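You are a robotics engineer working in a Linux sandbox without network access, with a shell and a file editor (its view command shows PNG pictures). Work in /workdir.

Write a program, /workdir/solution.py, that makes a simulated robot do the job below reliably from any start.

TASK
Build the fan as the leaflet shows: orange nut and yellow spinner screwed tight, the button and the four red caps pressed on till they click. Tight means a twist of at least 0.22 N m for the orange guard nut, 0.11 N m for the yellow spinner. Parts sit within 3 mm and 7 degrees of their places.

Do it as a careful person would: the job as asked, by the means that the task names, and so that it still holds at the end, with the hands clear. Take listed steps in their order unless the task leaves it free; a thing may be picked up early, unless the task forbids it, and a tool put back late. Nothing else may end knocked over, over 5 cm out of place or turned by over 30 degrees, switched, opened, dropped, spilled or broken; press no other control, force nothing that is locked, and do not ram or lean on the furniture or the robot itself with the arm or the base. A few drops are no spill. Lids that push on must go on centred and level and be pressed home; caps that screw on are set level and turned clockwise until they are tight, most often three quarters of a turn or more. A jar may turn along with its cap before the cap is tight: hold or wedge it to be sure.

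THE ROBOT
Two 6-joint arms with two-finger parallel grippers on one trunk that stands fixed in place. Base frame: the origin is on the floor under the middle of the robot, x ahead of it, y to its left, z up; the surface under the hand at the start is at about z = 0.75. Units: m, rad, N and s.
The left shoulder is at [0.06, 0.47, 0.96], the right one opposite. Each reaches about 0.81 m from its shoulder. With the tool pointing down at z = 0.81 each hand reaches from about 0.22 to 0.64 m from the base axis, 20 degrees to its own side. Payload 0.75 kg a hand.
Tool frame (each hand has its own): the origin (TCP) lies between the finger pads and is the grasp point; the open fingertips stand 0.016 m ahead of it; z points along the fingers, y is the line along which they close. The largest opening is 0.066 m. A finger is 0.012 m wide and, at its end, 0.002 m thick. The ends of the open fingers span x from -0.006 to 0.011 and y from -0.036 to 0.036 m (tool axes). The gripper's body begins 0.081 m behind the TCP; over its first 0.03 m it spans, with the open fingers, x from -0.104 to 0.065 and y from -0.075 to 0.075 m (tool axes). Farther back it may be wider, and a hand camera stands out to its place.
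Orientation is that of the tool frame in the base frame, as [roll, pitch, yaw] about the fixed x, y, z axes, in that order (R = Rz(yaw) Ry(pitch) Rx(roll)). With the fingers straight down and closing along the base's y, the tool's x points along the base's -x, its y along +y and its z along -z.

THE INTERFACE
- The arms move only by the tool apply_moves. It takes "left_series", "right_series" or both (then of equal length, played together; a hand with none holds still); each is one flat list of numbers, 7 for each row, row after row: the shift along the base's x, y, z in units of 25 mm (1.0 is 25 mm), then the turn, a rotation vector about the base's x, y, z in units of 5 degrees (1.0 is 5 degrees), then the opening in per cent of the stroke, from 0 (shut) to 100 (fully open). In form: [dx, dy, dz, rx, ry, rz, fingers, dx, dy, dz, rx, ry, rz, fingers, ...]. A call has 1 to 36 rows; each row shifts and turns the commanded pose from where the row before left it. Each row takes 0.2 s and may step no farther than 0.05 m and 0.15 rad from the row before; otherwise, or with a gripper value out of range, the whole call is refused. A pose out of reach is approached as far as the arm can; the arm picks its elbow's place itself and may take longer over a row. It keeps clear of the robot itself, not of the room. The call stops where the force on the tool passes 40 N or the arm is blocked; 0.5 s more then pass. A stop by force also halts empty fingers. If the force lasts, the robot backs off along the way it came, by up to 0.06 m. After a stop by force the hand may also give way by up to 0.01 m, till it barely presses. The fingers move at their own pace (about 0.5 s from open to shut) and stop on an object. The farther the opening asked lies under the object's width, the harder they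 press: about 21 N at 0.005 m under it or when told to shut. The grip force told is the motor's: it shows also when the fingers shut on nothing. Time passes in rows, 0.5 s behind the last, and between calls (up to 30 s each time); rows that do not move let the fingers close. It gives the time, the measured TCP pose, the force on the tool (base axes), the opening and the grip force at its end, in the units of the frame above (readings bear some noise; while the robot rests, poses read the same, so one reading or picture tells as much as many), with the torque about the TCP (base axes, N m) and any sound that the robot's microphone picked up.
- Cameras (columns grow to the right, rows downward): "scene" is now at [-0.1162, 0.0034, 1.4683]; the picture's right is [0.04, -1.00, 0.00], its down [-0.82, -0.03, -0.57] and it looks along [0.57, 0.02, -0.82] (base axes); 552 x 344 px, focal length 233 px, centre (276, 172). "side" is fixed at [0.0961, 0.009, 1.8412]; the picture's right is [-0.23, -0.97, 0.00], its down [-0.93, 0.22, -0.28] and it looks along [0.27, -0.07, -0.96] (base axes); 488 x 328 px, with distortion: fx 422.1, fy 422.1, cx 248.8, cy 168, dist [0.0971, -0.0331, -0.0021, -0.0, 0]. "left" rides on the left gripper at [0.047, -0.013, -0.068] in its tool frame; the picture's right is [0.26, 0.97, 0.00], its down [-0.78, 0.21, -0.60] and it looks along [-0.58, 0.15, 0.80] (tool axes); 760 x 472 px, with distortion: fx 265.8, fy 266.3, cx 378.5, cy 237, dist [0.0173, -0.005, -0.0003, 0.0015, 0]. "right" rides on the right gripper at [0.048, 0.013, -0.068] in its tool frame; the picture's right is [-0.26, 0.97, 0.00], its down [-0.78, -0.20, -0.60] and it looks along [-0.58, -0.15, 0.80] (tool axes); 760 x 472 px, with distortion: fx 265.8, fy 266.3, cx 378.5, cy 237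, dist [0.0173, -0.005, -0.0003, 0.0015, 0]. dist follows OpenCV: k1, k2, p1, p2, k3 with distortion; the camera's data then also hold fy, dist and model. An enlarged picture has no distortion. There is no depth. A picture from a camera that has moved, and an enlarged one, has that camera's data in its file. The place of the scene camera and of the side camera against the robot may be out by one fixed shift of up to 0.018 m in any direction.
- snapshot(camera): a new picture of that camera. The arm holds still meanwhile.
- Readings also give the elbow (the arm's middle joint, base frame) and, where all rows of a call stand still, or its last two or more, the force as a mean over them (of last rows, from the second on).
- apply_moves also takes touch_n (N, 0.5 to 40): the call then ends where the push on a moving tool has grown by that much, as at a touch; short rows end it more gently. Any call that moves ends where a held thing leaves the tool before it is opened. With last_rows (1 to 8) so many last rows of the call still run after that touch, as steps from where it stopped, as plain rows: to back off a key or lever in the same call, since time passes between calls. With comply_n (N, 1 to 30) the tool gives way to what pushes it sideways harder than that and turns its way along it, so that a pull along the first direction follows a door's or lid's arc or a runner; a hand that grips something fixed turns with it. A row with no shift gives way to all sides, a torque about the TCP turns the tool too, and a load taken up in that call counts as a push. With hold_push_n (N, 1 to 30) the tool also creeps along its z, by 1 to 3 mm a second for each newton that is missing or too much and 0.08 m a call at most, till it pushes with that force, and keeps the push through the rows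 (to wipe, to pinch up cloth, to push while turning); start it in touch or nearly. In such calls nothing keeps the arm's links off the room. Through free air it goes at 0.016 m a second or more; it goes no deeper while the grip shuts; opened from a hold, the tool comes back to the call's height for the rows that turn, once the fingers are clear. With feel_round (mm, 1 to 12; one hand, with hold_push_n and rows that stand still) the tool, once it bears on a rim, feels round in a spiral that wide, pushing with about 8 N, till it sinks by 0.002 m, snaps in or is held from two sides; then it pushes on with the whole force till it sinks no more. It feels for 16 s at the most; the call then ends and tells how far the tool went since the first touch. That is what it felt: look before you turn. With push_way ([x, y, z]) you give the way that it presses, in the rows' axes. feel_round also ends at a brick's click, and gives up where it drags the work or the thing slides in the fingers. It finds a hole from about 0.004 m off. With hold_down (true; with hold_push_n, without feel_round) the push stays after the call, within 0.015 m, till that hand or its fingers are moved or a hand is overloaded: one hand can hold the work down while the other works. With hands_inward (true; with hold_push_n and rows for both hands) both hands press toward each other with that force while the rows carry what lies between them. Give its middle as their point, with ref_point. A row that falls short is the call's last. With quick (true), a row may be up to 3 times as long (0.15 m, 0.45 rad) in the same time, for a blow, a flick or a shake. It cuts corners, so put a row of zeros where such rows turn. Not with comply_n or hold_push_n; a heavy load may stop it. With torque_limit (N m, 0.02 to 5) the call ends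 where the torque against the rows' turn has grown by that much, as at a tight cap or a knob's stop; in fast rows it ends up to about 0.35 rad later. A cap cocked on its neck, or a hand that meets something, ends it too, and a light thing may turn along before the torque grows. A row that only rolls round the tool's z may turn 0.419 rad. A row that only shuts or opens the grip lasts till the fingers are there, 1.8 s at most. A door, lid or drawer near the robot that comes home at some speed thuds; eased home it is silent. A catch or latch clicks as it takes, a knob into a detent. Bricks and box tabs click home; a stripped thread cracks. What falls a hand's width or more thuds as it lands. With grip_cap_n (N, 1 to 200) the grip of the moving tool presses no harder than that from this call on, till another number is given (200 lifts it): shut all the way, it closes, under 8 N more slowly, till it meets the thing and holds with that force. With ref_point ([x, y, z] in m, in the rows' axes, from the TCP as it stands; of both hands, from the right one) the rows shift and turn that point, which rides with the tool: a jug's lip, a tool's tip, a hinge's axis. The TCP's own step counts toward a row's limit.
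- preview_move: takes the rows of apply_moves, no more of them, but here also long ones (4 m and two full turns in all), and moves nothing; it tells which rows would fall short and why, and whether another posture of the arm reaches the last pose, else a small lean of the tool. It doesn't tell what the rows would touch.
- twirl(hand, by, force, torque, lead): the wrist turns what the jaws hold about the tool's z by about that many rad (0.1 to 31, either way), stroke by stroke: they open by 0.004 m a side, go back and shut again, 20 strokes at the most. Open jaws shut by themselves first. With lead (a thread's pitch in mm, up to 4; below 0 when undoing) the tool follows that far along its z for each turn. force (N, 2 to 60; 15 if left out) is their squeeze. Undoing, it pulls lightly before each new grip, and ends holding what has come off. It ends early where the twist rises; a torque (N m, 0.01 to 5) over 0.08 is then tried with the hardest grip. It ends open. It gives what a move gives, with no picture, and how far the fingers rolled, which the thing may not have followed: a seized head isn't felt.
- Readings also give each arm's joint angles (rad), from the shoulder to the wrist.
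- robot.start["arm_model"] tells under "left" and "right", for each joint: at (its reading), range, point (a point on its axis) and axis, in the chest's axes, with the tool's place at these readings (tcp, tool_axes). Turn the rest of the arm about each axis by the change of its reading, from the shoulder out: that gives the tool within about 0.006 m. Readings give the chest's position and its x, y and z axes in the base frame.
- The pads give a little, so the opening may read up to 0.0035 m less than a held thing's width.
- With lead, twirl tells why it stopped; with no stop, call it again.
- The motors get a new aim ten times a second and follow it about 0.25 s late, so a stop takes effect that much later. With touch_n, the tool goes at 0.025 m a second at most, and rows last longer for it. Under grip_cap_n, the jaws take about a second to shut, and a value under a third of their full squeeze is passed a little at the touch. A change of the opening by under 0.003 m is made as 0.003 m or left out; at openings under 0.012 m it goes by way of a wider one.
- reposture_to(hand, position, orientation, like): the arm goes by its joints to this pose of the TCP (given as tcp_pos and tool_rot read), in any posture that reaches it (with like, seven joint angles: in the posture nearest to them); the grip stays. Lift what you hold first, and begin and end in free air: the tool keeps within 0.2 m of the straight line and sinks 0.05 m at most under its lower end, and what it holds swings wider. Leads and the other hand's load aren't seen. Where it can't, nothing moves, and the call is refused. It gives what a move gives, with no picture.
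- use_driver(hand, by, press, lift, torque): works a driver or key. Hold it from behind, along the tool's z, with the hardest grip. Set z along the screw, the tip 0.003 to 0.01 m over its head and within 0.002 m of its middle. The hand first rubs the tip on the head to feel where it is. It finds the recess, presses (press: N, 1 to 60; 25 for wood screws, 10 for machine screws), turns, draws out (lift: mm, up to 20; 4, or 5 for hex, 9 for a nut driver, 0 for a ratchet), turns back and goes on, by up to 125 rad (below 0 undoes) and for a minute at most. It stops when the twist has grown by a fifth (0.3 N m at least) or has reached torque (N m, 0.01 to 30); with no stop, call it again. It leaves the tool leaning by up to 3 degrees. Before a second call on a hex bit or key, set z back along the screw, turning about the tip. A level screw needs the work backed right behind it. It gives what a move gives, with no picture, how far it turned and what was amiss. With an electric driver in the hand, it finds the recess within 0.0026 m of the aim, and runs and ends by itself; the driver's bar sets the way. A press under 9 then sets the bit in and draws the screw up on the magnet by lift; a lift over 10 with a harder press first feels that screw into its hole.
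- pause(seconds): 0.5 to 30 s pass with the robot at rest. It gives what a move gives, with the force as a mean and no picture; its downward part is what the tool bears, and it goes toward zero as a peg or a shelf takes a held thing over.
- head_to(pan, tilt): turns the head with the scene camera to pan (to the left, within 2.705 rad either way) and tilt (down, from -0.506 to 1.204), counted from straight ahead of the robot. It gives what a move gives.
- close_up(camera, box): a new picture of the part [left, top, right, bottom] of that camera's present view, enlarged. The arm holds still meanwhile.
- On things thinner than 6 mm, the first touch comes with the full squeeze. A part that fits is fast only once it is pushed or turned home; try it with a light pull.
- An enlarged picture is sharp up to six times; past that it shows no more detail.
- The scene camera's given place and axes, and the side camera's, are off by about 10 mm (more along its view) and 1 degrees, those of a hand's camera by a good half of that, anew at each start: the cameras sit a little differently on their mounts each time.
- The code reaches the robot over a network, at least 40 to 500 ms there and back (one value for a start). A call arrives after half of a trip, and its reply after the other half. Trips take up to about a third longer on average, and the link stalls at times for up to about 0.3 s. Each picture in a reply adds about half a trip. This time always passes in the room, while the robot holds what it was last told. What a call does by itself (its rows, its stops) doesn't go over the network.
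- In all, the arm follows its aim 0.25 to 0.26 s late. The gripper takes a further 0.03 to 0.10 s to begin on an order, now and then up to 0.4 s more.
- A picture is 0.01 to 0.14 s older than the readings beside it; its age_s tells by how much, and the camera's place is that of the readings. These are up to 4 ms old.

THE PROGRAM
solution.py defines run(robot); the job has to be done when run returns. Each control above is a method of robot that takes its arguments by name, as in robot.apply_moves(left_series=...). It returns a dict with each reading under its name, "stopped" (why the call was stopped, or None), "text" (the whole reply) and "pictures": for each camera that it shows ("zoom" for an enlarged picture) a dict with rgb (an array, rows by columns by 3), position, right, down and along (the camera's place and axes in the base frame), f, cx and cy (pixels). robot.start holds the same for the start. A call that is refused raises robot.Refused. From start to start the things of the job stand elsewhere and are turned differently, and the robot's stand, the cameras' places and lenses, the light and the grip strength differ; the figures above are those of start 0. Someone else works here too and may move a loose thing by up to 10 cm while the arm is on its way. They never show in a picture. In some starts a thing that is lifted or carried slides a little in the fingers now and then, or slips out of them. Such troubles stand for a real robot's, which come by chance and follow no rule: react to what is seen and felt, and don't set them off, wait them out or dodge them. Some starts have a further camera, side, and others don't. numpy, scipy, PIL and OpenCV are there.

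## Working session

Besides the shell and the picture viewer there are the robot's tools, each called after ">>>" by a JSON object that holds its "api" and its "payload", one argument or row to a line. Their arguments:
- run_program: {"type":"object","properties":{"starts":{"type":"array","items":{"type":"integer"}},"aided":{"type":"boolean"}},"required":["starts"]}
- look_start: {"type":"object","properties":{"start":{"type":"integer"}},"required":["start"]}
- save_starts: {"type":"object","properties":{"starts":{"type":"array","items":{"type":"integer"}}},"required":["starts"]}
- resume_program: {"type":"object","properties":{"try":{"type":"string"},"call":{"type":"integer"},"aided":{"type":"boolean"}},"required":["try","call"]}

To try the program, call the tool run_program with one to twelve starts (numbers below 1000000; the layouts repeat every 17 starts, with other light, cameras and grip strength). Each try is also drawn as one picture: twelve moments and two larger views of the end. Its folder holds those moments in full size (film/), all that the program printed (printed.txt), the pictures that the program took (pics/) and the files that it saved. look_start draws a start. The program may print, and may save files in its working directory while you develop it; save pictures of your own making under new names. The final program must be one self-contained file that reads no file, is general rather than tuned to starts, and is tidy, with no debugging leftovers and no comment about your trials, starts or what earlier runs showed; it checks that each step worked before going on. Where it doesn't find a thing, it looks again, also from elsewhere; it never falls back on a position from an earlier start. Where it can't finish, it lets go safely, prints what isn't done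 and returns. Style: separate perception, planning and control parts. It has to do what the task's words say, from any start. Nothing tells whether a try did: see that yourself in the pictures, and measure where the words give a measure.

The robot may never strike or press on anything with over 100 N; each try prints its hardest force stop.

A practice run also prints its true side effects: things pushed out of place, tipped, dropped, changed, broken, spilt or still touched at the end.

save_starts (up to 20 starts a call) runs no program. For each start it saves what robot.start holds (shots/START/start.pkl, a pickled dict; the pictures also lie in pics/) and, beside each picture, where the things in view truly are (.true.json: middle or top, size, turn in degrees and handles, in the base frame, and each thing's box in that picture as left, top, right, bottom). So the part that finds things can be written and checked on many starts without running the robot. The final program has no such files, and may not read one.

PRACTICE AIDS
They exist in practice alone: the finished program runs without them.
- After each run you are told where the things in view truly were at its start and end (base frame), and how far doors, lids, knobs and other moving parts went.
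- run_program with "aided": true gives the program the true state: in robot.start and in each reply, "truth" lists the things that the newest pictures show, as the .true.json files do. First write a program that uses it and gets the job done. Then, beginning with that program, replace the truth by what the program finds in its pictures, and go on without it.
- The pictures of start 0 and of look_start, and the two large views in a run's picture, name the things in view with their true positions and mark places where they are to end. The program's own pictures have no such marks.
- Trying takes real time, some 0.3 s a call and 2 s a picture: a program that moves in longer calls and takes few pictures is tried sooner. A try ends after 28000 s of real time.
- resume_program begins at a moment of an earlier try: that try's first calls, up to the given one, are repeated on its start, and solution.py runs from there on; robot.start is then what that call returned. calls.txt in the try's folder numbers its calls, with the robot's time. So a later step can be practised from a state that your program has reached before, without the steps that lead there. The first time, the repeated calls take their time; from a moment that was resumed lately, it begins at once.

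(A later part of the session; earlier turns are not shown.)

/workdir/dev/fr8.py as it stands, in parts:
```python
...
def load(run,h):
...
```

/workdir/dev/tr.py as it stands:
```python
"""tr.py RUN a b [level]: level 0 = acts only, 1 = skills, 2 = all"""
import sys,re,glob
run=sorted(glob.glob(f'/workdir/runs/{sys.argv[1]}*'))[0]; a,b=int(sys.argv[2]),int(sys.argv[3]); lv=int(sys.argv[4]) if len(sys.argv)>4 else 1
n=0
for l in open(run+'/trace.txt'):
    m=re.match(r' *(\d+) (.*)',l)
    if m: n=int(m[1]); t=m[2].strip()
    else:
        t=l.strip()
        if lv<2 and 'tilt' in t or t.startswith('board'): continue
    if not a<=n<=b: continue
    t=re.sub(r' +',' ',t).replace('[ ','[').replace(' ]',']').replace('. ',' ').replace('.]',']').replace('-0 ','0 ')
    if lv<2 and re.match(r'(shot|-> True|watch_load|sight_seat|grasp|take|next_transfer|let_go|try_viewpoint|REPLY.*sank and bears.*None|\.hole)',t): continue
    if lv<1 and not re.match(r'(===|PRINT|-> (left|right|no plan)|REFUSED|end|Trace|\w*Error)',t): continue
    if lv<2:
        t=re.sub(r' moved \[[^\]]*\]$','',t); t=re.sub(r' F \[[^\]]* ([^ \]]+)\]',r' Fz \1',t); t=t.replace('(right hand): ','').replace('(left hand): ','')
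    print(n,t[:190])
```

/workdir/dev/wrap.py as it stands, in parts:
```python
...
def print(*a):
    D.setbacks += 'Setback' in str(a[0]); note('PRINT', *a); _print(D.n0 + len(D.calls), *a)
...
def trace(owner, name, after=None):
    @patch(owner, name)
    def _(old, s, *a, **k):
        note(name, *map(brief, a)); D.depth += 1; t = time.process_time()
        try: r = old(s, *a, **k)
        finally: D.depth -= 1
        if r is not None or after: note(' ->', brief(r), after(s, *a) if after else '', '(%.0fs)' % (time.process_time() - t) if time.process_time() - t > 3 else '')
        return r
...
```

View /workdir/runs/069_start61/film.png

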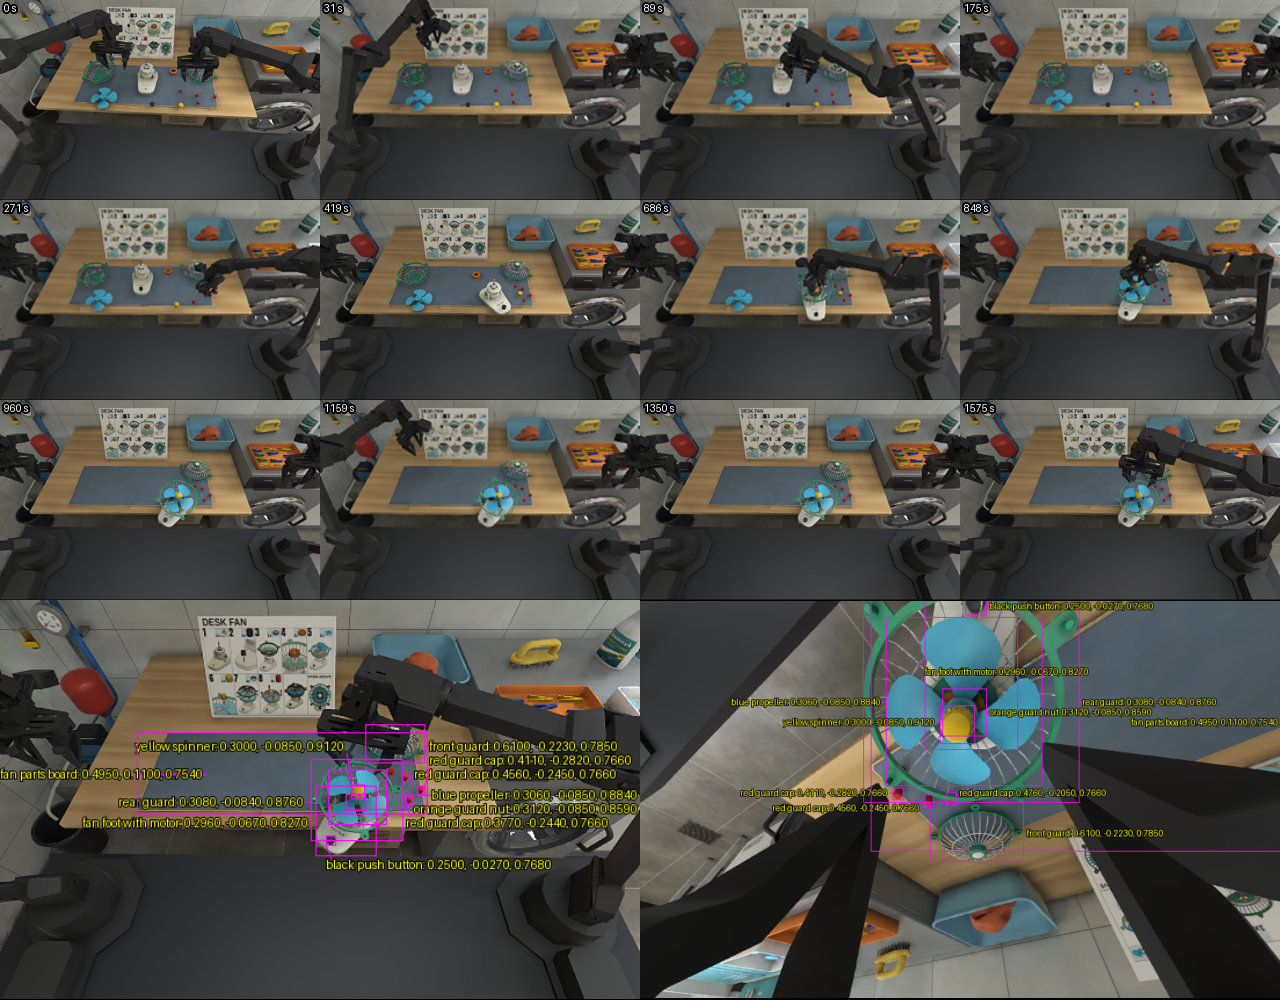

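```bash
cd /workdir && cat src/j_station.py src/d_world.py
```

```text
# ======================================================================================
# Planning: where to build the fan
# ======================================================================================

EDGE_MARGIN = 68 * MM       # how far inside the board's edge the shaft has to stay
SCREW_LOOK = 25 * MM        # how high over its grip the hand looks at a part that it is going to screw on
HANDLE_COSTS = {FOOT: 0, NUT: 10, SPINNER: 30}      # drawing the fan by a part that is screwed on may loosen that


def screwing_pose(chain, step, foot_place, wrist=0.0):
    """The tool right over a part on the shaft, its fingertips clear of what the part comes down on."""
    point = apply(foot_place, step.home[:3, 3] + (6 * MM + FINGER_SECTIONS[-1, 0]) * UP)
    return pose(point, facing(heading(point - chain.shoulder) - wrist)) @ pose([-1 * MM, 0, 0])


def screwing_cost(chain, step, foot_place):
    """What it costs an arm to screw a part on. It wants reach to spare, since the fan shifts a little in the work."""
    tool = screwing_pose(chain, step, foot_place)
    return float(chain.strain(tool) + 15 * shortfall(chain.spare(tool), 45 * MM) ** 2)


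def least_screwing_cost(chains, step, foot_place):
    return min(screwing_cost(chain, step, foot_place) for chain in chains.values()) if step.twist else 0.0


def waypoints(start, end, count):
    return [nudged(start, difference(end, start) * share) for share in np.linspace(0, 1, count)]


def stands_at(world, station):
    motion = difference(station, world.foot.place)
    return length(motion[:3]) < 12 * MM and length(motion[3:]) < 6 * DEG


def lane_to(world, station):
    """Points that the foot's sole sweeps on its way to a station."""
    sole = FOOT.cloud[FOOT.cloud[:, 2] < 6 * MM][::8]
    return np.vstack([apply(place, sole) for place in waypoints(world.foot.place, station, 6)])


def in_the_way(world, station):
    if stands_at(world, station):
        return []
    lane = cKDTree(lane_to(world, station)[:, :2])
    return [part for part in world.loose if lane.query(part.place[:2, 3])[0] < part.kind.radius + 15 * MM]


def station_cost(chains, world, station, picks):
    """An estimate of what it costs to do the steps that are left with the foot at a station."""
    steps = world.steps_left
    cost = sum(least_screwing_cost(chains, step, station) for step in steps)
    blocking, unused = in_the_way(world, station) if np.isfinite(cost) else [], list(world.loose)
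    for step in steps:
        if not np.isfinite(cost):
            break
        seats, options = {side: seat_costs_by_way(chain, step, station) for side, chain in chains.items()}, {}
        for part in (part for part in unused if part.kind is step.kind):
            fetcher = min(chains, key=lambda side: length(part.place[:3, 3] - chains[side].shoulder))
            relays = [seats[side].min() + RELAY_COST * (1 + 2 * (side != fetcher) + (part.kind not in SMALL))
                      for side in chains]
            overhung = length((part.place - station)[:2, 3]) < 0.14 + part.kind.radius / 2 and step not in STEPS[:2]
            direct = [] if overhung or part in blocking else [(picks[side, part] + seats[side]).min() for side in chains]
            options[part] = min(relays + direct)
        if options:
            part = min(options, key=options.get)
            cost += options[part]
            unused.remove(part)
    motion = difference(station, world.foot.place)
    return cost + RELAY_COST * (not stands_at(world, station)) + 6 * length(motion[:3]) + 2 * length(motion[3:])


def is_trapped(chains, world, part):
    """Whether no hand can get at a loose part."""
    tools, obstacles = part.place @ holds_of(part.kind)[1], Obstacles(world)
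    return all(np.isinf(pick_costs(chain, part.kind, tools, obstacles)).all() for chain in chains.values())


def likely_stations(chains, world):
    """Places for the foot that promise well, with the estimates of their costs; its present place comes first."""
    here, reach = world.foot.place, BOARD_HALF - EDGE_MARGIN
    fanless = world.with_foot_at(lifted(here, -1.0))
    obstacles = Obstacles(fanless)
    picks = {(side, part): pick_costs(chain, part.kind, part.place @ holds_of(part.kind)[1], obstacles).min(1)
             for side, chain in chains.items() for part in world.loose}
    trapped = [part for part in world.loose if is_trapped(chains, world, part) > is_trapped(chains, fanless, part)]
    grid = np.stack(np.meshgrid(np.linspace(-1, 1, 13), np.linspace(-1, 1, 45), [0]), -1).reshape(-1, 3)
    points = [point for point in apply(world.board, grid * np.r_[reach, 0]) if length(point - here[:3, 3]) < 0.3]
    turns = np.arange(-2, 3) * 18 * DEG if handle_of(world).kind is FOOT else [0.0]
    stations = [pose(point, rot_z(heading(here[:3, 0]) + turn)) for point in points for turn in turns]
    likely = [(station_cost(chains, world, here, picks), here)]
    options = [(station_cost(chains, world, station, picks), station) for station in stations]
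    for cost, station in sorted(options, key=lambda option: option[0]):
        if len(likely) == 9 or not np.isfinite(cost):
            break
        if (all(length(difference(station, other) * [1, 1, 1, 0, 0, 0.05]) > 35 * MM for _, other in likely[1:])
                and not any(part in in_the_way(world, station) or is_trapped(chains, world.with_foot_at(station), part)
                            for part in trapped)):
            likely.append((cost, station))
    return likely


def handle_of(world):
    """The part by which the fan can be drawn along, if there is one."""
    last = world.fan[-1]
    return world.foot if last.kind in (FOOT, BUTTON, REAR) else last if last.kind in (NUT, SPINNER) else None


def plan_drag(chains, world, station):
    """How to draw the fan to a station, or else as far towards it as one hold allows."""
    handle = handle_of(world)
    kind, (tilts, holds) = handle.kind, holds_of(handle.kind)
    obstacles, here = Obstacles(world), world.foot.place
    tools = handle.place @ holds
    starts = {side: pick_costs(chain, kind, tools[:, :, None], obstacles)[..., 0] + tilt_cost(tilts)[:, None]
              for side, chain in chains.items()}
    for share in (1.0, 0.7, 0.5, 0.3):
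        motion, plans = nudged(here, difference(station, here) * share) @ inverse(here), []
        for side, chain in chains.items():
            costs = starts[side] + chain.strain(lifted(motion @ tools, 25 * MM)) + chain.strain(lifted(tools, 25 * MM))
            costs[np.abs(chain.solve(motion @ tools) - chain.solve(tools)).max(-1) > 2] = np.inf
            best = np.unravel_index(np.argmin(costs), costs.shape)
            plans.append(Transfer(costs[best] + HANDLE_COSTS[kind], side, handle, holds[best], motion @ handle.place))
        if cheapest(plans).part:
            return cheapest(plans)
    return NO_TRANSFER


def plan_clearing(chains, world, station):
    """A relay for a part that is in the foot's way or hard to fit from where it is; none when nothing is left."""
    blocking, lane = in_the_way(world, station), [lane_to(world, station)]
    for part in sorted(world.loose, key=lambda part: part.kind.radius):
        cost = np.inf if part in blocking else Prospect(chains, world, part, station).cost(part.place)
        if cost > RELAY_COST:
            plan = (plan_relay if np.isfinite(cost) else plan_fetching)(chains, world, part, station, lane)
            if plan.cost + 1 < cost:
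                return plan
    return NO_TRANSFER


def plan_next(chains, world, station):
    """The next transfer of the job. Parts are laid out before the rear guard goes on and before the fan is moved."""
    step, there = world.steps_left[0], stands_at(world, station)
    station = world.foot.place if there else station
    parts = [part for part in world.loose if part.kind is step.kind]
    fitting = plan_fitting(chains, world, parts, step)
    if step.kind is BUTTON and fitting.cost < 2.5:
        return fitting
    if step.kind is REAR or not there:
        plan = plan_clearing(chains, world, station)
        if plan.part:
            return plan
    if not there:
        return NO_TRANSFER if in_the_way(world, station) else plan_drag(chains, world, station)
    if fitting.cost < 2 * RELAY_COST:
        return fitting
    relay = cheapest(plan_fetching(chains, world, part, station) for part in parts)
    return relay if relay.cost + RELAY_COST < fitting.cost else fitting


def rehearse(chains, world, station, limit):
    """Plans the rest of the job on a copy of the world. Gives its cost, in which steps left undone weigh heavily."""
    world, cost = world.copy(), 0.0
    while world.steps_left and cost < limit:
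        plan = plan_next(chains, world, station)
        if not plan.part:
            break
        if plan.step:
            plan.part.place = world.seat(plan.step)
            world.fit(plan.part, plan.step)
            cost += least_screwing_cost(chains, plan.step, world.foot.place)
        elif plan.part in world.fan:
            world.move_fan(plan.spot @ inverse(plan.part.place))
        else:
            plan.part.place = settled(plan.part.kind, plan.spot)
        cost += plan.cost if plan.step else RELAY_COST + plan.cost / 2
    return cost + 100 * len(world.steps_left)


def plan_station(chains, world):
    """Where the foot should stand for the rest of the job, which may be where it is."""
    best, least = world.foot.place, np.inf
    for estimate, station in likely_stations(chains, world) if handle_of(world) else []:
        if estimate + 4 < least:
            cost = rehearse(chains, world, station, min(least, 100))
            if cost < least:
                best, least = station, cost
    return best

# ======================================================================================
# The leaflet's steps, and what is known of the work place
# ======================================================================================


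@dataclass(eq=False)
class Step:
    """One part to be fitted. The heights are those of its underside above its home."""
    kind: Kind
    home: np.ndarray        # its pose in the foot's frame
    over: float             # where it is clear of everything below it
    entry: float            # where it meets what it goes on
    rest: float = 0.0       # where it comes to rest unless it is pressed or screwed on
    push: float = 4.0       # the force to set it on with
    twist: float = 0.0      # the torque to tighten it with, with a margin over what the task asks
    clicks: bool = False


STEPS = [Step(BUTTON, pose(PEG + 2 * MM * UP), 8 * MM, 8 * MM, 3 * MM, 14, clicks=True),
         Step(REAR, pose(95 * MM * UP), 61 * MM, 17.5 * MM),
         Step(NUT, pose(98.1 * MM * UP), 57.9 * MM, 14.4 * MM, 5.4 * MM, twist=0.35),
         Step(PROPELLER, pose(117 * MM * UP), 39 * MM, 39 * MM),
         Step(SPINNER, pose(145 * MM * UP), 11 * MM, 11 * MM, 5.5 * MM, twist=0.2),
         Step(FRONT, pose(137.1 * MM * UP), 30 * MM, 12.7 * MM),
         *(Step(CAP, lifted(on_pin_circle(angle), 141 * MM), 8.8 * MM, 8.8 * MM, 3 * MM, 10, clicks=True)
           for angle in PIN_ANGLES)]


@dataclass(eq=False)
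class Part:
    kind: Kind
    place: np.ndarray
    inspected: bool = False     # whether a hand's camera has seen how it rests


@dataclass
class World:
    board: np.ndarray
    foot: Part
    loose: list                                     # the parts that lie about; one in a hand is not among them
    fitted: dict = field(default_factory=dict)      # the part on the fan for each step, in the order of fitting

    @property
    def fan(self):
        return [self.foot, *self.fitted.values()]

    @property
    def parts(self):
        return self.fan + self.loose

    @property
    def steps_left(self):
        return [step for step in STEPS if step not in self.fitted]

    def on_fan(self, kind):
        return next((part for part in self.fan if part.kind is kind), None)

    def steps_for(self, kind):
        """The steps that a part may be used for: the one whose turn it is, else all that are left of its kind."""
        left = self.steps_left
        return left[:1] if left[0].kind is kind else [step for step in left if step.kind is kind]

    def seat(self, step):
        """A step's home in the base frame. The rear guard has play, so what goes on its pins is reckoned from it."""
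        if step.kind in (FRONT, CAP):
            return self.on_fan(REAR).place @ inverse(STEPS[1].home) @ step.home
        return self.foot.place @ step.home

    def cloud(self):
        return np.vstack([apply(part.place, part.kind.cloud) for part in self.parts])

    def forget(self, part):
        self.loose = [other for other in self.loose if other is not part]

    def fit(self, part, step):
        self.forget(part)
        self.fitted[step] = part

    def centre_under_guard(self):
        """Reckons the foot from the rear guard on it, which shows far better."""
        guard = self.on_fan(REAR)
        place = guard.place
        self.move_fan(place @ inverse(self.seat(STEPS[1])))
        guard.place = place

    def move_fan(self, motion):
        for part in self.fan:
            part.place = squared(motion @ part.place)

    def beyond_board(self, points):
        """How far points lie outside the board's edge; negative on the board."""
        return (np.abs(apply(inverse(self.board), points)[..., :2]) - BOARD_HALF).max(-1)

    def floor(self, points):
        return np.where(self.beyond_board(points) < 0, BOARD_TOP, TABLE_TOP)

    def is_astray(self, part):
        """Whether a loose part rests on another one."""
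        leans = part.kind not in SMALL and tilt_of(part.place) > 8 * DEG
        return leans or apply(part.place, part.kind.mesh.points)[:, 2].min() > BOARD_TOP + 5 * MM

    def copy(self):
        return World(self.board, replace(self.foot), [replace(part) for part in self.loose],
                     {step: replace(part) for step, part in self.fitted.items()})

    def without(self, *parts):
        return World(self.board, self.foot, [part for part in self.loose if part not in parts], self.fitted)

    def with_foot_at(self, place):
        """The world with the fan at another place."""
        world = self.copy()
        world.move_fan(place @ inverse(self.foot.place))
        return replace(world, loose=self.loose)

    def up_to(self, step):
        """The world without a fitted step's part."""
        return World(self.board, self.foot, self.loose, {s: part for s, part in self.fitted.items() if s is not step})

    def before(self, step, foot_place):
        """The world as it will be when a step's turn has come, with the foot at a given place."""
        earlier = STEPS[:STEPS.index(step)]
        loose = [part for part in self.loose if part.kind is step.kind or all(part.kind is not s.kind for s in earlier)]
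        return World(self.board, Part(FOOT, foot_place), loose, {s: Part(s.kind, foot_place @ s.home) for s in earlier})
```

```bash
cd /workdir && cat > dev/fanpath.py <<'E'
"""fanpath.py RUN... : true path of the foot whenever it moves"""
import pickle,sys,glob,numpy as np
for name in sys.argv[1:]:
    L=pickle.load(open(sorted(glob.glob(f'/workdir/runs/{name}'))[0]+'/log.pkl','rb')); last=None; print(name)
    for i,(n,k,r) in enumerate(L['calls']):
        for t in r.get('truth') or []:
            if t['name']=='fan foot with motor':
                a=np.radians(t['yaw']-90); c=np.array(t['centre']); s=np.r_[c[:2]-.0293*np.array([np.cos(a),np.sin(a)]),c[2]]*1e3
                if last is None or np.abs(s-last[0]).max()>2.5 or abs(t['yaw']-last[1])>2:
                    print('  ',i+1,n,np.round(s),t['yaw'],t.get('tilt')); last=(s,t['yaw'])
E
python dev/fanpath.py 069_start61; python dev/tr.py 069_start61 325 640 0 | cut -c1-180 | head -120
```

```text
069_start61
   1 reposture_to [535. 111. 835.] -90.0 0
   249 apply_moves [532. 113. 836.] -91.0 1
   250 apply_moves [532. 113. 842.] -91.0 1
   251 apply_moves [531. 103. 836.] -88.0 0
   252 apply_moves [530.  99. 837.] -86.0 2
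   253 apply_moves [512.  78. 837.] -85.0 2
   254 apply_moves [504.  70. 837.] -82.0 2
   255 apply_moves [493.  56. 837.] -80.0 3
   257 apply_moves [465.  22. 839.] -77.0 3
   258 apply_moves [469.  22. 840.] -74.0 3
   259 apply_moves [463.  16. 839.] -71.0 3
   260 apply_moves [455.   2. 842.] -69.0 3
   261 apply_moves [448. -11. 838.] -67.0 3
   262 apply_moves [441. -22. 839.] -65.0 3
   263 apply_moves [431. -30. 838.] -62.0 3
   264 apply_moves [428. -39. 839.] -60.0 4
   265 apply_moves [416. -52. 838.] -58.0 3
   266 apply_moves [406. -66. 838.] -56.0 4
   267 apply_moves [401. -71. 838.] -56.0 3
   269 apply_moves [398. -68. 835.] -56.0 1
   357 apply_moves [392. -67. 835.] -63.0 1
   382 apply_moves [390. -70. 836.] -70.0 1
   398 apply_moves [386. -71. 836.] -72.0 0
   415 apply_moves [380. -73. 836.] -71.0 1
   435 apply_moves [373. -74. 837.] -82.0 1
   436 apply_moves [370. -75. 834.] -82.0 2
   440 apply_moves [375. -79. 834.] -77.0 1
   445 apply_moves [373. -77. 834.] -81.0 2
   468 apply_moves [372. -74. 835.] -83.0 2
   481 apply_moves [372. -73. 835.] -86.0 1
   484 apply_moves [370. -71. 835.] -89.0 1
   487 apply_moves [368. -69. 835.] -92.0 1
   490 apply_moves [366. -68. 835.] -95.0 1
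   493 apply_moves [364. -65. 835.] -98.0 1
   498 apply_moves [365. -63. 835.] -102.0 1
   500 apply_moves [370. -68. 834.] -112.0 2
   605 apply_moves [364. -68. 835.] -120.0 1
   606 apply_moves [359. -69. 833.] -121.0 3
   610 apply_moves [361. -81. 835.] -121.0 1
   611 apply_moves [356. -81. 833.] -121.0 4
   612 apply_moves [361. -82. 834.] -119.0 2
   613 apply_moves [357. -82. 833.] -119.0 4
   627 apply_moves [351. -82. 835.] -131.0 1
   628 apply_moves [345. -83. 834.] -133.0 2
   629 apply_moves [320. -84. 827.] -125.0 13
325 === act 11 cpu 219 wall 990
325 -> left nut [559.6 30 756.6] tilt 0.5 yaw -0.0 err [-1.3 1 -0.3] tilt 0 tilt -28 cost 2.2 step 2
364 === act 12 cpu 221 wall 1041
507 === act 13 cpu 223 wall 1192
509 === act 14 cpu 223 wall 1196
509 -> left propeller [369.6 341.1 756.8] tilt 0.1 yaw 86.1 err [-3.4 1.1 -0.2] tilt 0 tilt 22 cost 0.7 step 3 (5s)
543 === act 15 cpu 229 wall 1237
545 === act 16 cpu 229 wall 1240
545 -> right spinner [416.9 -222.6 756.2] tilt 0.1 yaw -14.8 err [-1.1 0.4 -1.3] tilt 0 tilt -22 cost 0.9 step 4
589 === act 17 cpu 232 wall 1305
632 PRINT Setback: the fan is not where it was.
632 === act 18 cpu 234 wall 1368
```

```bash
cd /workdir && cat src/k_arm.py
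```

```text
# ======================================================================================
# Control: the arms
# ======================================================================================

READING_NOISE = np.repeat([0.07 * MM, 1.2e-3], 3)
JOINT_NOISE = 0.5e-3
ROW_UNITS = np.repeat([25 * MM, 5 * DEG], 3)
ROW_TIME, MOST_ROWS = 0.2, 36


class Setback(Exception):
    """Something did not go as planned; the caller may look again and retry."""


class Link:
    """Passes calls to the robot, keeps its newest readings and counts the clicks that it hears."""

    def __init__(self, robot):
        self.robot, self.readings, self.clicks = robot, robot.start, 0

    def call(self, name, **arguments):
        try:
            reply = getattr(self.robot, name)(**arguments)
        except self.robot.Refused as refusal:
            raise Setback(f"{name} was refused: {refusal}") from None
        if "left_tcp_pos" in reply:
            self.readings = reply
        self.clicks += any(sound in str(reply.get("heard")) for sound in ("snap", "click"))
        return reply


class Arm:
    """Moves one hand. Poses given to it and by it are true ones: the readings with their errors taken out."""

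    def __init__(self, link, side):
        self.link, self.side = link, side
        self.chain = Chain(link.readings, side)
        self.lens = Lens(inverse(self.read_tool()) @ View(link.readings["pictures"][side]).told, self.chain)
        self.fingers = self.opening
        self.lose_aim()

    def reading(self, name):
        return self.link.readings[f"{self.side}_{name}"]

    def read_tool(self):
        return pose(self.reading("tcp_pos"), Rotation.from_euler("xyz", self.reading("tool_rot")).as_matrix())

    def read_angles(self):
        """The joint readings, made finer by the tool's readings."""
        coarse = self.chain.signs * np.array(self.reading("joint angles"))[Chain.MOVING]
        slope = self.chain.jacobian(coarse) / READING_NOISE[:, None]
        miss = difference(self.read_tool(), self.chain.forward(coarse)) / READING_NOISE
        return coarse + np.linalg.solve(slope.T @ slope + np.eye(6) / JOINT_NOISE ** 2, slope.T @ miss)

    @property
    def angles(self):
        return self.read_angles() + self.chain.errors

    @property
    def tool(self):
        return self.chain.forward(self.angles)

    @property
    def opening(self):
        return self.reading("opening")

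    @property
    def twist(self):
        """The torque against a clockwise turn of the hand, with the wrist's friction in it."""
        return -float(self.read_tool()[:3, 2] @ self.reading("torque"))

    def resistance(self, way):
        """The force against a move along a way, with the joints' friction in it."""
        return -float(way @ self.reading("ft_force"))

    @property
    def drift(self):
        """How far the hand will stray outwards on its way down, until the elbow has overcome its friction."""
        torque = -self.chain.jacobian(self.angles, -self.chain.hand * UP)[:3, 2] @ self.reading("ft_force")
        return np.clip(1.5 - 1.4 * torque, 0, 3.5) * MM * level(self.angles[0])

    def lose_aim(self):
        """Falls back on an estimate of the aimed pose, which the robot has set by itself."""
        self.lead = np.zeros(6)         # how far each joint's aim is ahead to overcome friction
        self.sag = self.chain.sag(self.angles)
        self.aim, self.aim_known = self.chain.forward(self.read_angles() + self.sag), False

    def learn_aim(self):
        """Sets the aimed pose outright, so that it is known exactly."""
        if not self.aim_known:
            with contextlib.suppress(Setback):
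                self.link.call("reposture_to", hand=self.side, position=self.aim[:3, 3].tolist(),
                               orientation=Rotation.from_matrix(self.aim[:3, :3]).as_euler("xyz").tolist(),
                               like=list(self.reading("joint angles")))
                self.aim_known = True

    def play(self, steps, **options):
        percent = float(np.clip(100 * self.fingers / FULL_OPENING, 0, 100))
        series = [float(x) for step in steps for x in (*(step / ROW_UNITS), percent)]
        return self.link.call("apply_moves", **{self.side + "_series": series}, **options)

    def send(self, steps, **options):
        """Plays steps of the aimed pose, one to a row."""
        reply = self.play(steps, **options)
        for step in steps:
            self.aim = nudged(self.aim, step)
        stopped = reply["stopped"] or ("out of reach" if "out of reach" in reply["text"] and np.any(steps) else None)
        if stopped:
            self.chain.failed.append(self.chain.forward(self.chain.solve(self.aim) + self.chain.errors - self.sag))
            self.lose_aim()
            raise Setback(f"the {self.side} arm stopped: {stopped}")

    def push(self, force, seconds=1.6, **options):
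        """Goes straight down until the hand bears on something with a force."""
        self.play([np.zeros(6)] * round(seconds / ROW_TIME), hold_push_n=force, push_way=(-UP).tolist(), **options)
        self.lose_aim()

    def feel_in(self, force, radius=4 * MM):
        """Goes down onto a rim, feels round for the way in and then pushes on with a force."""
        self.push(force, 2 * ROW_TIME, feel_round=radius / MM)

    def shift_aim(self, step):
        count = int(np.ceil(max(length(step[:3]) / 0.01, length(step[3:]) / 0.05, 1e-3)))
        self.send([step / count] * count)

    def take_up(self, change, angles):
        slack = self.chain.slack(angles)
        self.lead = np.clip(self.lead + change, -slack, slack)

    def follow(self, path):
        """Runs through joint angles, one set to a row, leading each joint by its friction."""
        for first in range(0, len(path), MOST_ROWS):
            previous, aims = self.angles, [self.chain.solve(self.aim)]
            self.sag = aims[0] - self.read_angles() - self.lead
            for angles in map(self.chain.confined, path[first:first + MOST_ROWS]):
                self.take_up(4 * (angles - previous), angles)
                self.sag = self.sag + self.chain.sag(angles) - self.chain.sag(previous)
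                aims.append(angles - self.chain.errors + self.sag + self.lead)
                previous = angles
            poses = [self.chain.forward(aim) for aim in aims]
            self.send([difference(b, a) for a, b in zip(poses, poses[1:])])

    def move(self, target, speed=0.5):
        self.follow(line(self.chain, self.angles, target, speed))

    def roll_steps(self, angle):
        count = int(np.ceil(abs(angle) / 0.4))
        return [np.r_[0, 0, 0, self.aim[:3, 2] * angle / count]] * count

    def roll(self, angle):
        """Turns the last joint alone."""
        self.send(self.roll_steps(angle))

    def spin(self, angle, torque):
        """Rolls until the twist has grown by a torque. Tells whether the whole angle was made."""
        if self.play(self.roll_steps(angle), torque_limit=torque)["stopped"]:
            self.lose_aim()
            return False
        self.aim = self.aim @ pose(rotation=rot_z(angle))
        return True

    def nudge(self, step):
        """Shifts the aimed pose by a small step, whatever the hand has reached."""
        before = self.angles
        asked = self.chain.solve(nudged(self.tool, step)) - before
        self.shift_aim(step)
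        self.take_up(asked - (self.angles - before), before)

    def miss(self, target, point=np.zeros(3)):
        """How far a point that rides with the tool is from where a target pose would have it."""
        return apply(target, point) - apply(self.tool, point)

    def creep(self, target, point=np.zeros(3), way=-UP, press=10 * MM, onward=False):
        """Steps along a way to a pose, keeping a point that rides with the tool on its line.

        It ends early where the hand bears on something and has fallen behind its aim by press. Gives the distance
        that is left. Turns are kept small, since they move the point unless all joints follow. If the hand is to go
        onward from there, its drift is allowed for.
        """
        behind, trims = 0.0, 0
        while True:
            tool, miss = self.tool, self.miss(target, point) - onward * self.drift
            here, left = apply(tool, point), miss @ way
            aside, there = miss - left * way, left < 0.8 * MM
            if there and (length(aside) < 1.2 * MM or trims == 3):
                return left
            if behind > np.interp(self.resistance(way), [5.9, 6, 12, 14], [2 * press, press, press, 2 * MM]):
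                return left
            forward = 0.0 if there else np.clip(0.6 * left, 1.2 * MM, 4 * MM)
            turn = difference(target, tool)[3:]
            turn = np.clip(turn / 2, -0.35 * DEG, 0.35 * DEG) * (np.abs(turn) > np.array([0.7, 0.7, 0.15]) * DEG)
            turn[:2] *= left > 4 * MM
            self.nudge(np.r_[forward * way + 0.6 * aside - np.cross(turn, here - tool[:3, 3]), turn])
            behind, trims = max(0.0, behind + forward - (apply(self.tool, point) - here) @ way), trims + there

    def approach(self, target, point=np.zeros(3), way=-UP):
        """Comes to a pose along a way, the last part of it in small steps. Gives the distance that is left."""
        for distance in (36 * MM, 12 * MM):
            if self.miss(target, point) @ way > distance + 6 * MM:
                self.move(shifted(target, -distance * way))
        return self.creep(target, point, way)

    def shuffle(self, axes, reach=6 * MM):
        """Works the aim to and fro along two level axes, so that a part that rests on an edge drops into place."""
        beats = [1, 1, -1, -1, -1, -1, 1, 1]
        self.send([np.r_[axes[:3, k] * beat * reach / 2, 0, 0, 0] for k in (0, 1, 0) for beat in beats])

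    def ease(self):
        """Takes the push and the lead off the joints, so that the hand rests where it is."""
        if self.aim_known:
            self.lead = np.zeros(6)
            self.shift_aim(difference(self.chain.forward(self.read_angles() + self.sag), self.aim))
        else:
            self.lose_aim()
            self.learn_aim()

    def open_to(self, opening):
        self.fingers = opening
        self.send([np.zeros(6)] * 2)

    def shut(self):
        self.open_to(0.0)

    def holds(self, kind):
        return -5 * MM < self.opening - GRIPS[kind].width < 3 * MM and self.opening > 1 * MM
```

```bash
cd /workdir && python dev/tr.py 069_start61 364 507 1 | cut -c1-180 | grep -v "^[0-9]* *->$" | head -70; python dev/tr.py 069_start61 589 632 1 | cut -c1-180 | head -40; cat dev/calls.py
```

```text
364 === act 12 cpu 221 wall 1041
364 height_on_seat nut
366  0.99/611 rear guard [391 -66.1 852.4] tilt 0.7 yaw -153.0 err [-1.3 0.8 0.8] tilt 1 yaw -63.0
366  0.80/455 nut [390.9 -67.1 858.4] tilt 1.7 yaw -150.4 err [-1.1 0.1 -2.5] tilt 1
366 -> 0.0029
366 screw_on nut
366 centre_over right nut
370  0.89/474 rear guard [390 -67.2 850.7] tilt 1.1 yaw -153.2 err [-2.5 -0.4 -0.9] tilt 1 yaw -63.0
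378 creep left -0.1 miss [0.1 -0.5 0.1] turn [-0.4 0.7 0] Fz 3.2
379 -> [388.7 -67.9 875.8]
381 shut 46.6
384 centre_over right nut
387  0.77/443 rear guard [385.2 -71.8 851] tilt 1.8 yaw -150.8 err [-1.6 -0.8 -0.6] tilt 2 yaw -69.0
387  0.85/484 rear guard [385.2 -71.8 851] tilt 2.0 yaw -159.1 err [-1.8 -0.8 -0.6] tilt 2 yaw -69.0
394 creep left 0.8 miss [0.5 0.4 -0.8] turn [-0.6 0.6 -0.3] Fz 1
395 -> [383.5 -72.3 876.1]
397 shut 46.6
400 centre_over right nut
403  0.84/483 rear guard [380.8 -72.8 851] tilt 2.2 yaw -162.5 err [-2.3 -0.8 -0.6] tilt 2 yaw -72.0
411 creep left 0.2 miss [0.8 0.7 -0.2] turn [-0.5 0.6 0.1] Fz -0.5
412 -> [379 -73.2 876.1]
414 shut 46.6
417 centre_over right nut
420  0.87/505 rear guard [375.1 -75.5 850.8] tilt 2.1 yaw -161.3 err [-1.9 -0.4 -0.8] tilt 2 yaw -71.0
431 creep left -2.2 miss [1.1 0.4 2.2] turn [0.3 0 0] Fz -0.2
432 -> [373.3 -75.9 875.9]
434 shut 46.6
439 shut 45.5
444 shut 45.5
449 shut 45.5
454 shut 45.5
454 tighten right nut 0.0953
507 === act 13 cpu 223 wall 1192
507 height_on_seat nut
589 === act 17 cpu 232 wall 1305
589 height_on_seat spinner
591  0.94/466 rear guard [366.7 -68.4 851] tilt 1.5 yaw 157.5 err [-0.9 0.9 -0.6] tilt 3 yaw -113.0
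591  0.75/290 spinner [364.4 -68.9 900.1] tilt 0.6 yaw 158.9 err [-0.6 0 -7.4] tilt 3
591 -> -0.0009
591 screw_on spinner
591 centre_over right spinner
594  0.92/362 rear guard [366.7 -69.1 850.7] tilt 2.6 yaw 157.4 err [-1.5 -0.1 -0.9] tilt 3 yaw -113.0
601 creep left 0.6 miss [0.1 0.4 -0.6] turn [-0.8 0.5 0.1] Fz 2.3
602 -> [362.6 -69.6 922.6]
604 shut 24.4
609 shut 22.2
612 centre_over right spinner
615  0.06/22 rear guard [362.5 -72.6 852.2] tilt 0.2 yaw 157.1 err [9.6 10.4 0.6] tilt 4 yaw -119.0
615  0.40/122 rear guard [355.8 -83.3 849.8] tilt 0.6 yaw -166.1 err [2.5 -0.4 -1.8] tilt 4 yaw -119.0
615  0.89/301 rear guard [354.6 -83.7 850.6] tilt 3.3 yaw 150.7 err [0.1 -0.7 -1] tilt 4 yaw -119.0
623 creep left 0.5 miss [0.7 -0.4 -0.5] turn [-1 0.5 0.1] Fz 1.6
624 -> [349.6 -84.2 922.5]
626 shut 24.8
629 centre_over right spinner
632  0.01/4 rear guard [355.9 -81.8 852.2] tilt 0.0 yaw 152.7 err [47.9 2.2 3.6] tilt 13 yaw -125.0
632  0.01/5 rear guard [357.3 -80.8 852.2] tilt 0.0 yaw -176.1 err [49.3 3.2 3.6] tilt 13 yaw -125.0
632  0.06/24 rear guard [351.7 -103.8 851.1] tilt 0.1 yaw 143.1 err [43.6 -19.9 2.5] tilt 13 yaw -125.0
632  0.05/22 rear guard [351.6 -103.8 850.3] tilt 0.2 yaw 141.5 err [43.5 -19.9 1.7] tilt 13 yaw -125.0
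632  0.19/80 rear guard [302.5 -85.8 853.7] tilt 0.2 yaw 144.0 err [-5.6 -1.8 5.1] tilt 13 yaw -125.0
632  0.01/4 rear guard [355.9 -81.8 852.2] tilt 0.0 yaw 152.7 err [47.9 2.2 3.6] tilt 13 yaw -125.0
632  0.01/5 rear guard [357.3 -80.8 852.2] tilt 0.0 yaw -176.1 err [49.3 3.2 3.6] tilt 13 yaw -125.0
632 PRINT Setback: the fan is not where it was.
632 recover
632 === act 18 cpu 234 wall 1368
632 survey
"""calls.py RUN a b : readings of the moving arm"""
exec(open('/workdir/dev/rep.py').read())
np.set_printoptions(precision=1,suppress=True,linewidth=200)
r=Run(sys.argv[1]); a,b=int(sys.argv[2]),int(sys.argv[3]); j=load_job(Rb,[d for d in r.L['states'] if d['call']<=a or d is r.L['states'][0]][-1])
for c in range(a,b+1):
    n,k,rep=r.L['calls'][c-r.n0-1]
    side=next((s for s in ('left','right') if s+'_series' in k),None)
    if not side: print(c,n); continue
    j.link.readings=rep; arm=j.arms[side]; t=arm.tool; rows=np.array(k[side+'_series']).reshape(-1,7)
    print(c,side[0],len(rows),'d',rows[:,:3].sum(0)*25,'p',t[:3,3]*1e3,'z',t[:2,2]/DEG,'q6 %.2f o %.1f g %.0f'%(arm.angles[5],arm.opening*1e3,arm.reading('finger_force')),'F',np.array(arm.reading('ft_force')),'tw %.2f'%arm.twist,{a:b for a,b in k.items() if 'series' not in a and a!='push_way'} or '',rep.get('heard') or '',(rep['stopped'] or '')[28:60])
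```

```bash
cd /workdir && cat > dev/creep.py <<'E'
"""creep.py RUN... : how far the fan moves in each screwing"""
import pickle,sys,glob,re,numpy as np
for d in [d for n in sys.argv[1:] for d in sorted(glob.glob(f'/workdir/runs/{n}'))]:
    L=pickle.load(open(d+'/log.pkl','rb')); pos={}; 
    for i,(n,k,r) in enumerate(L['calls']):
        for t in r.get('truth') or []:
            if t['name']=='fan foot with motor':
                a=np.radians(t['yaw']-90); c=np.array(t['centre']); pos[i+1]=np.r_[(c[:2]-.0293*np.array([np.cos(a),np.sin(a)]))*1e3,t['yaw'],t.get('tilt') or 0]
    T=open(d+'/trace.txt').read().split('\n'); acts=[int(l.split()[0]) for l in T if '=== act' in l]+[len(L['calls'])]
    at=lambda c:pos[max(k for k in pos if k<=c)]
    edge=L['states'][0]['world']['board'][0,3]*1e3-155
    out=[]
    for l in T:
        if ' screw_on ' in l:
            c=int(l.split()[0]); e=min(a for a in acts if a>c); m=at(e)-at(c); side=[x for x in T if 'centre_over' in x and int(x.split()[0])>=c][0].split()[2][0]
            out.append('%s %s x-edge %3.0f y %4.0f move %4.0f %4.0f %4.0f t%d'%(l.split()[-1][:3],side,at(c)[0]-edge,at(c)[1],*m[:3],max(pos[k][3] for k in pos if c<=k<=e)))
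    print(d[-11:],' | '.join(out),'| end x-edge %.0f'%(at(9999)[0]-edge))
E
python dev/creep.py '063_*' '065_*' '068_*' '069_*'
```

```text
063_start24 nut r x-edge  71 y  -74 move   -3   -0    1 t0 | spi r x-edge  68 y  -74 move   -1   -2   -1 t0 | end x-edge 68
063_start25 nut r x-edge  69 y  -95 move   -3   -2   -2 t1 | spi r x-edge  66 y  -97 move   -9    4   -6 t1 | end x-edge 57
063_start26 nut r x-edge  73 y  -95 move   -4   11  -36 t2 | spi r x-edge  78 y -105 move   -1   -8  -12 t2 | end x-edge 70
063_start27 nut r x-edge  39 y  -36 move  -28   16  -28 t2 | spi r x-edge  41 y  -44 move  -15    3  -17 t2 | end x-edge 46
063_start28 nut r x-edge  86 y  -61 move   -7   -0   -5 t1 | spi r x-edge  81 y  -62 move   -0   -2   -1 t0 | end x-edge 80
063_start29 nut l x-edge  53 y  104 move    3    6  -13 t2 | spi l x-edge  57 y   99 move   -3    4  -16 t2 | end x-edge 55Traceback (most recent call last):
  File "/workdir/dev/creep.py", line 11, in <module>
    edge=L['states'][0]['world']['board'][0,3]*1e3-155
         ~~~~~~~~~~~^^^
IndexError: list index out of range
```

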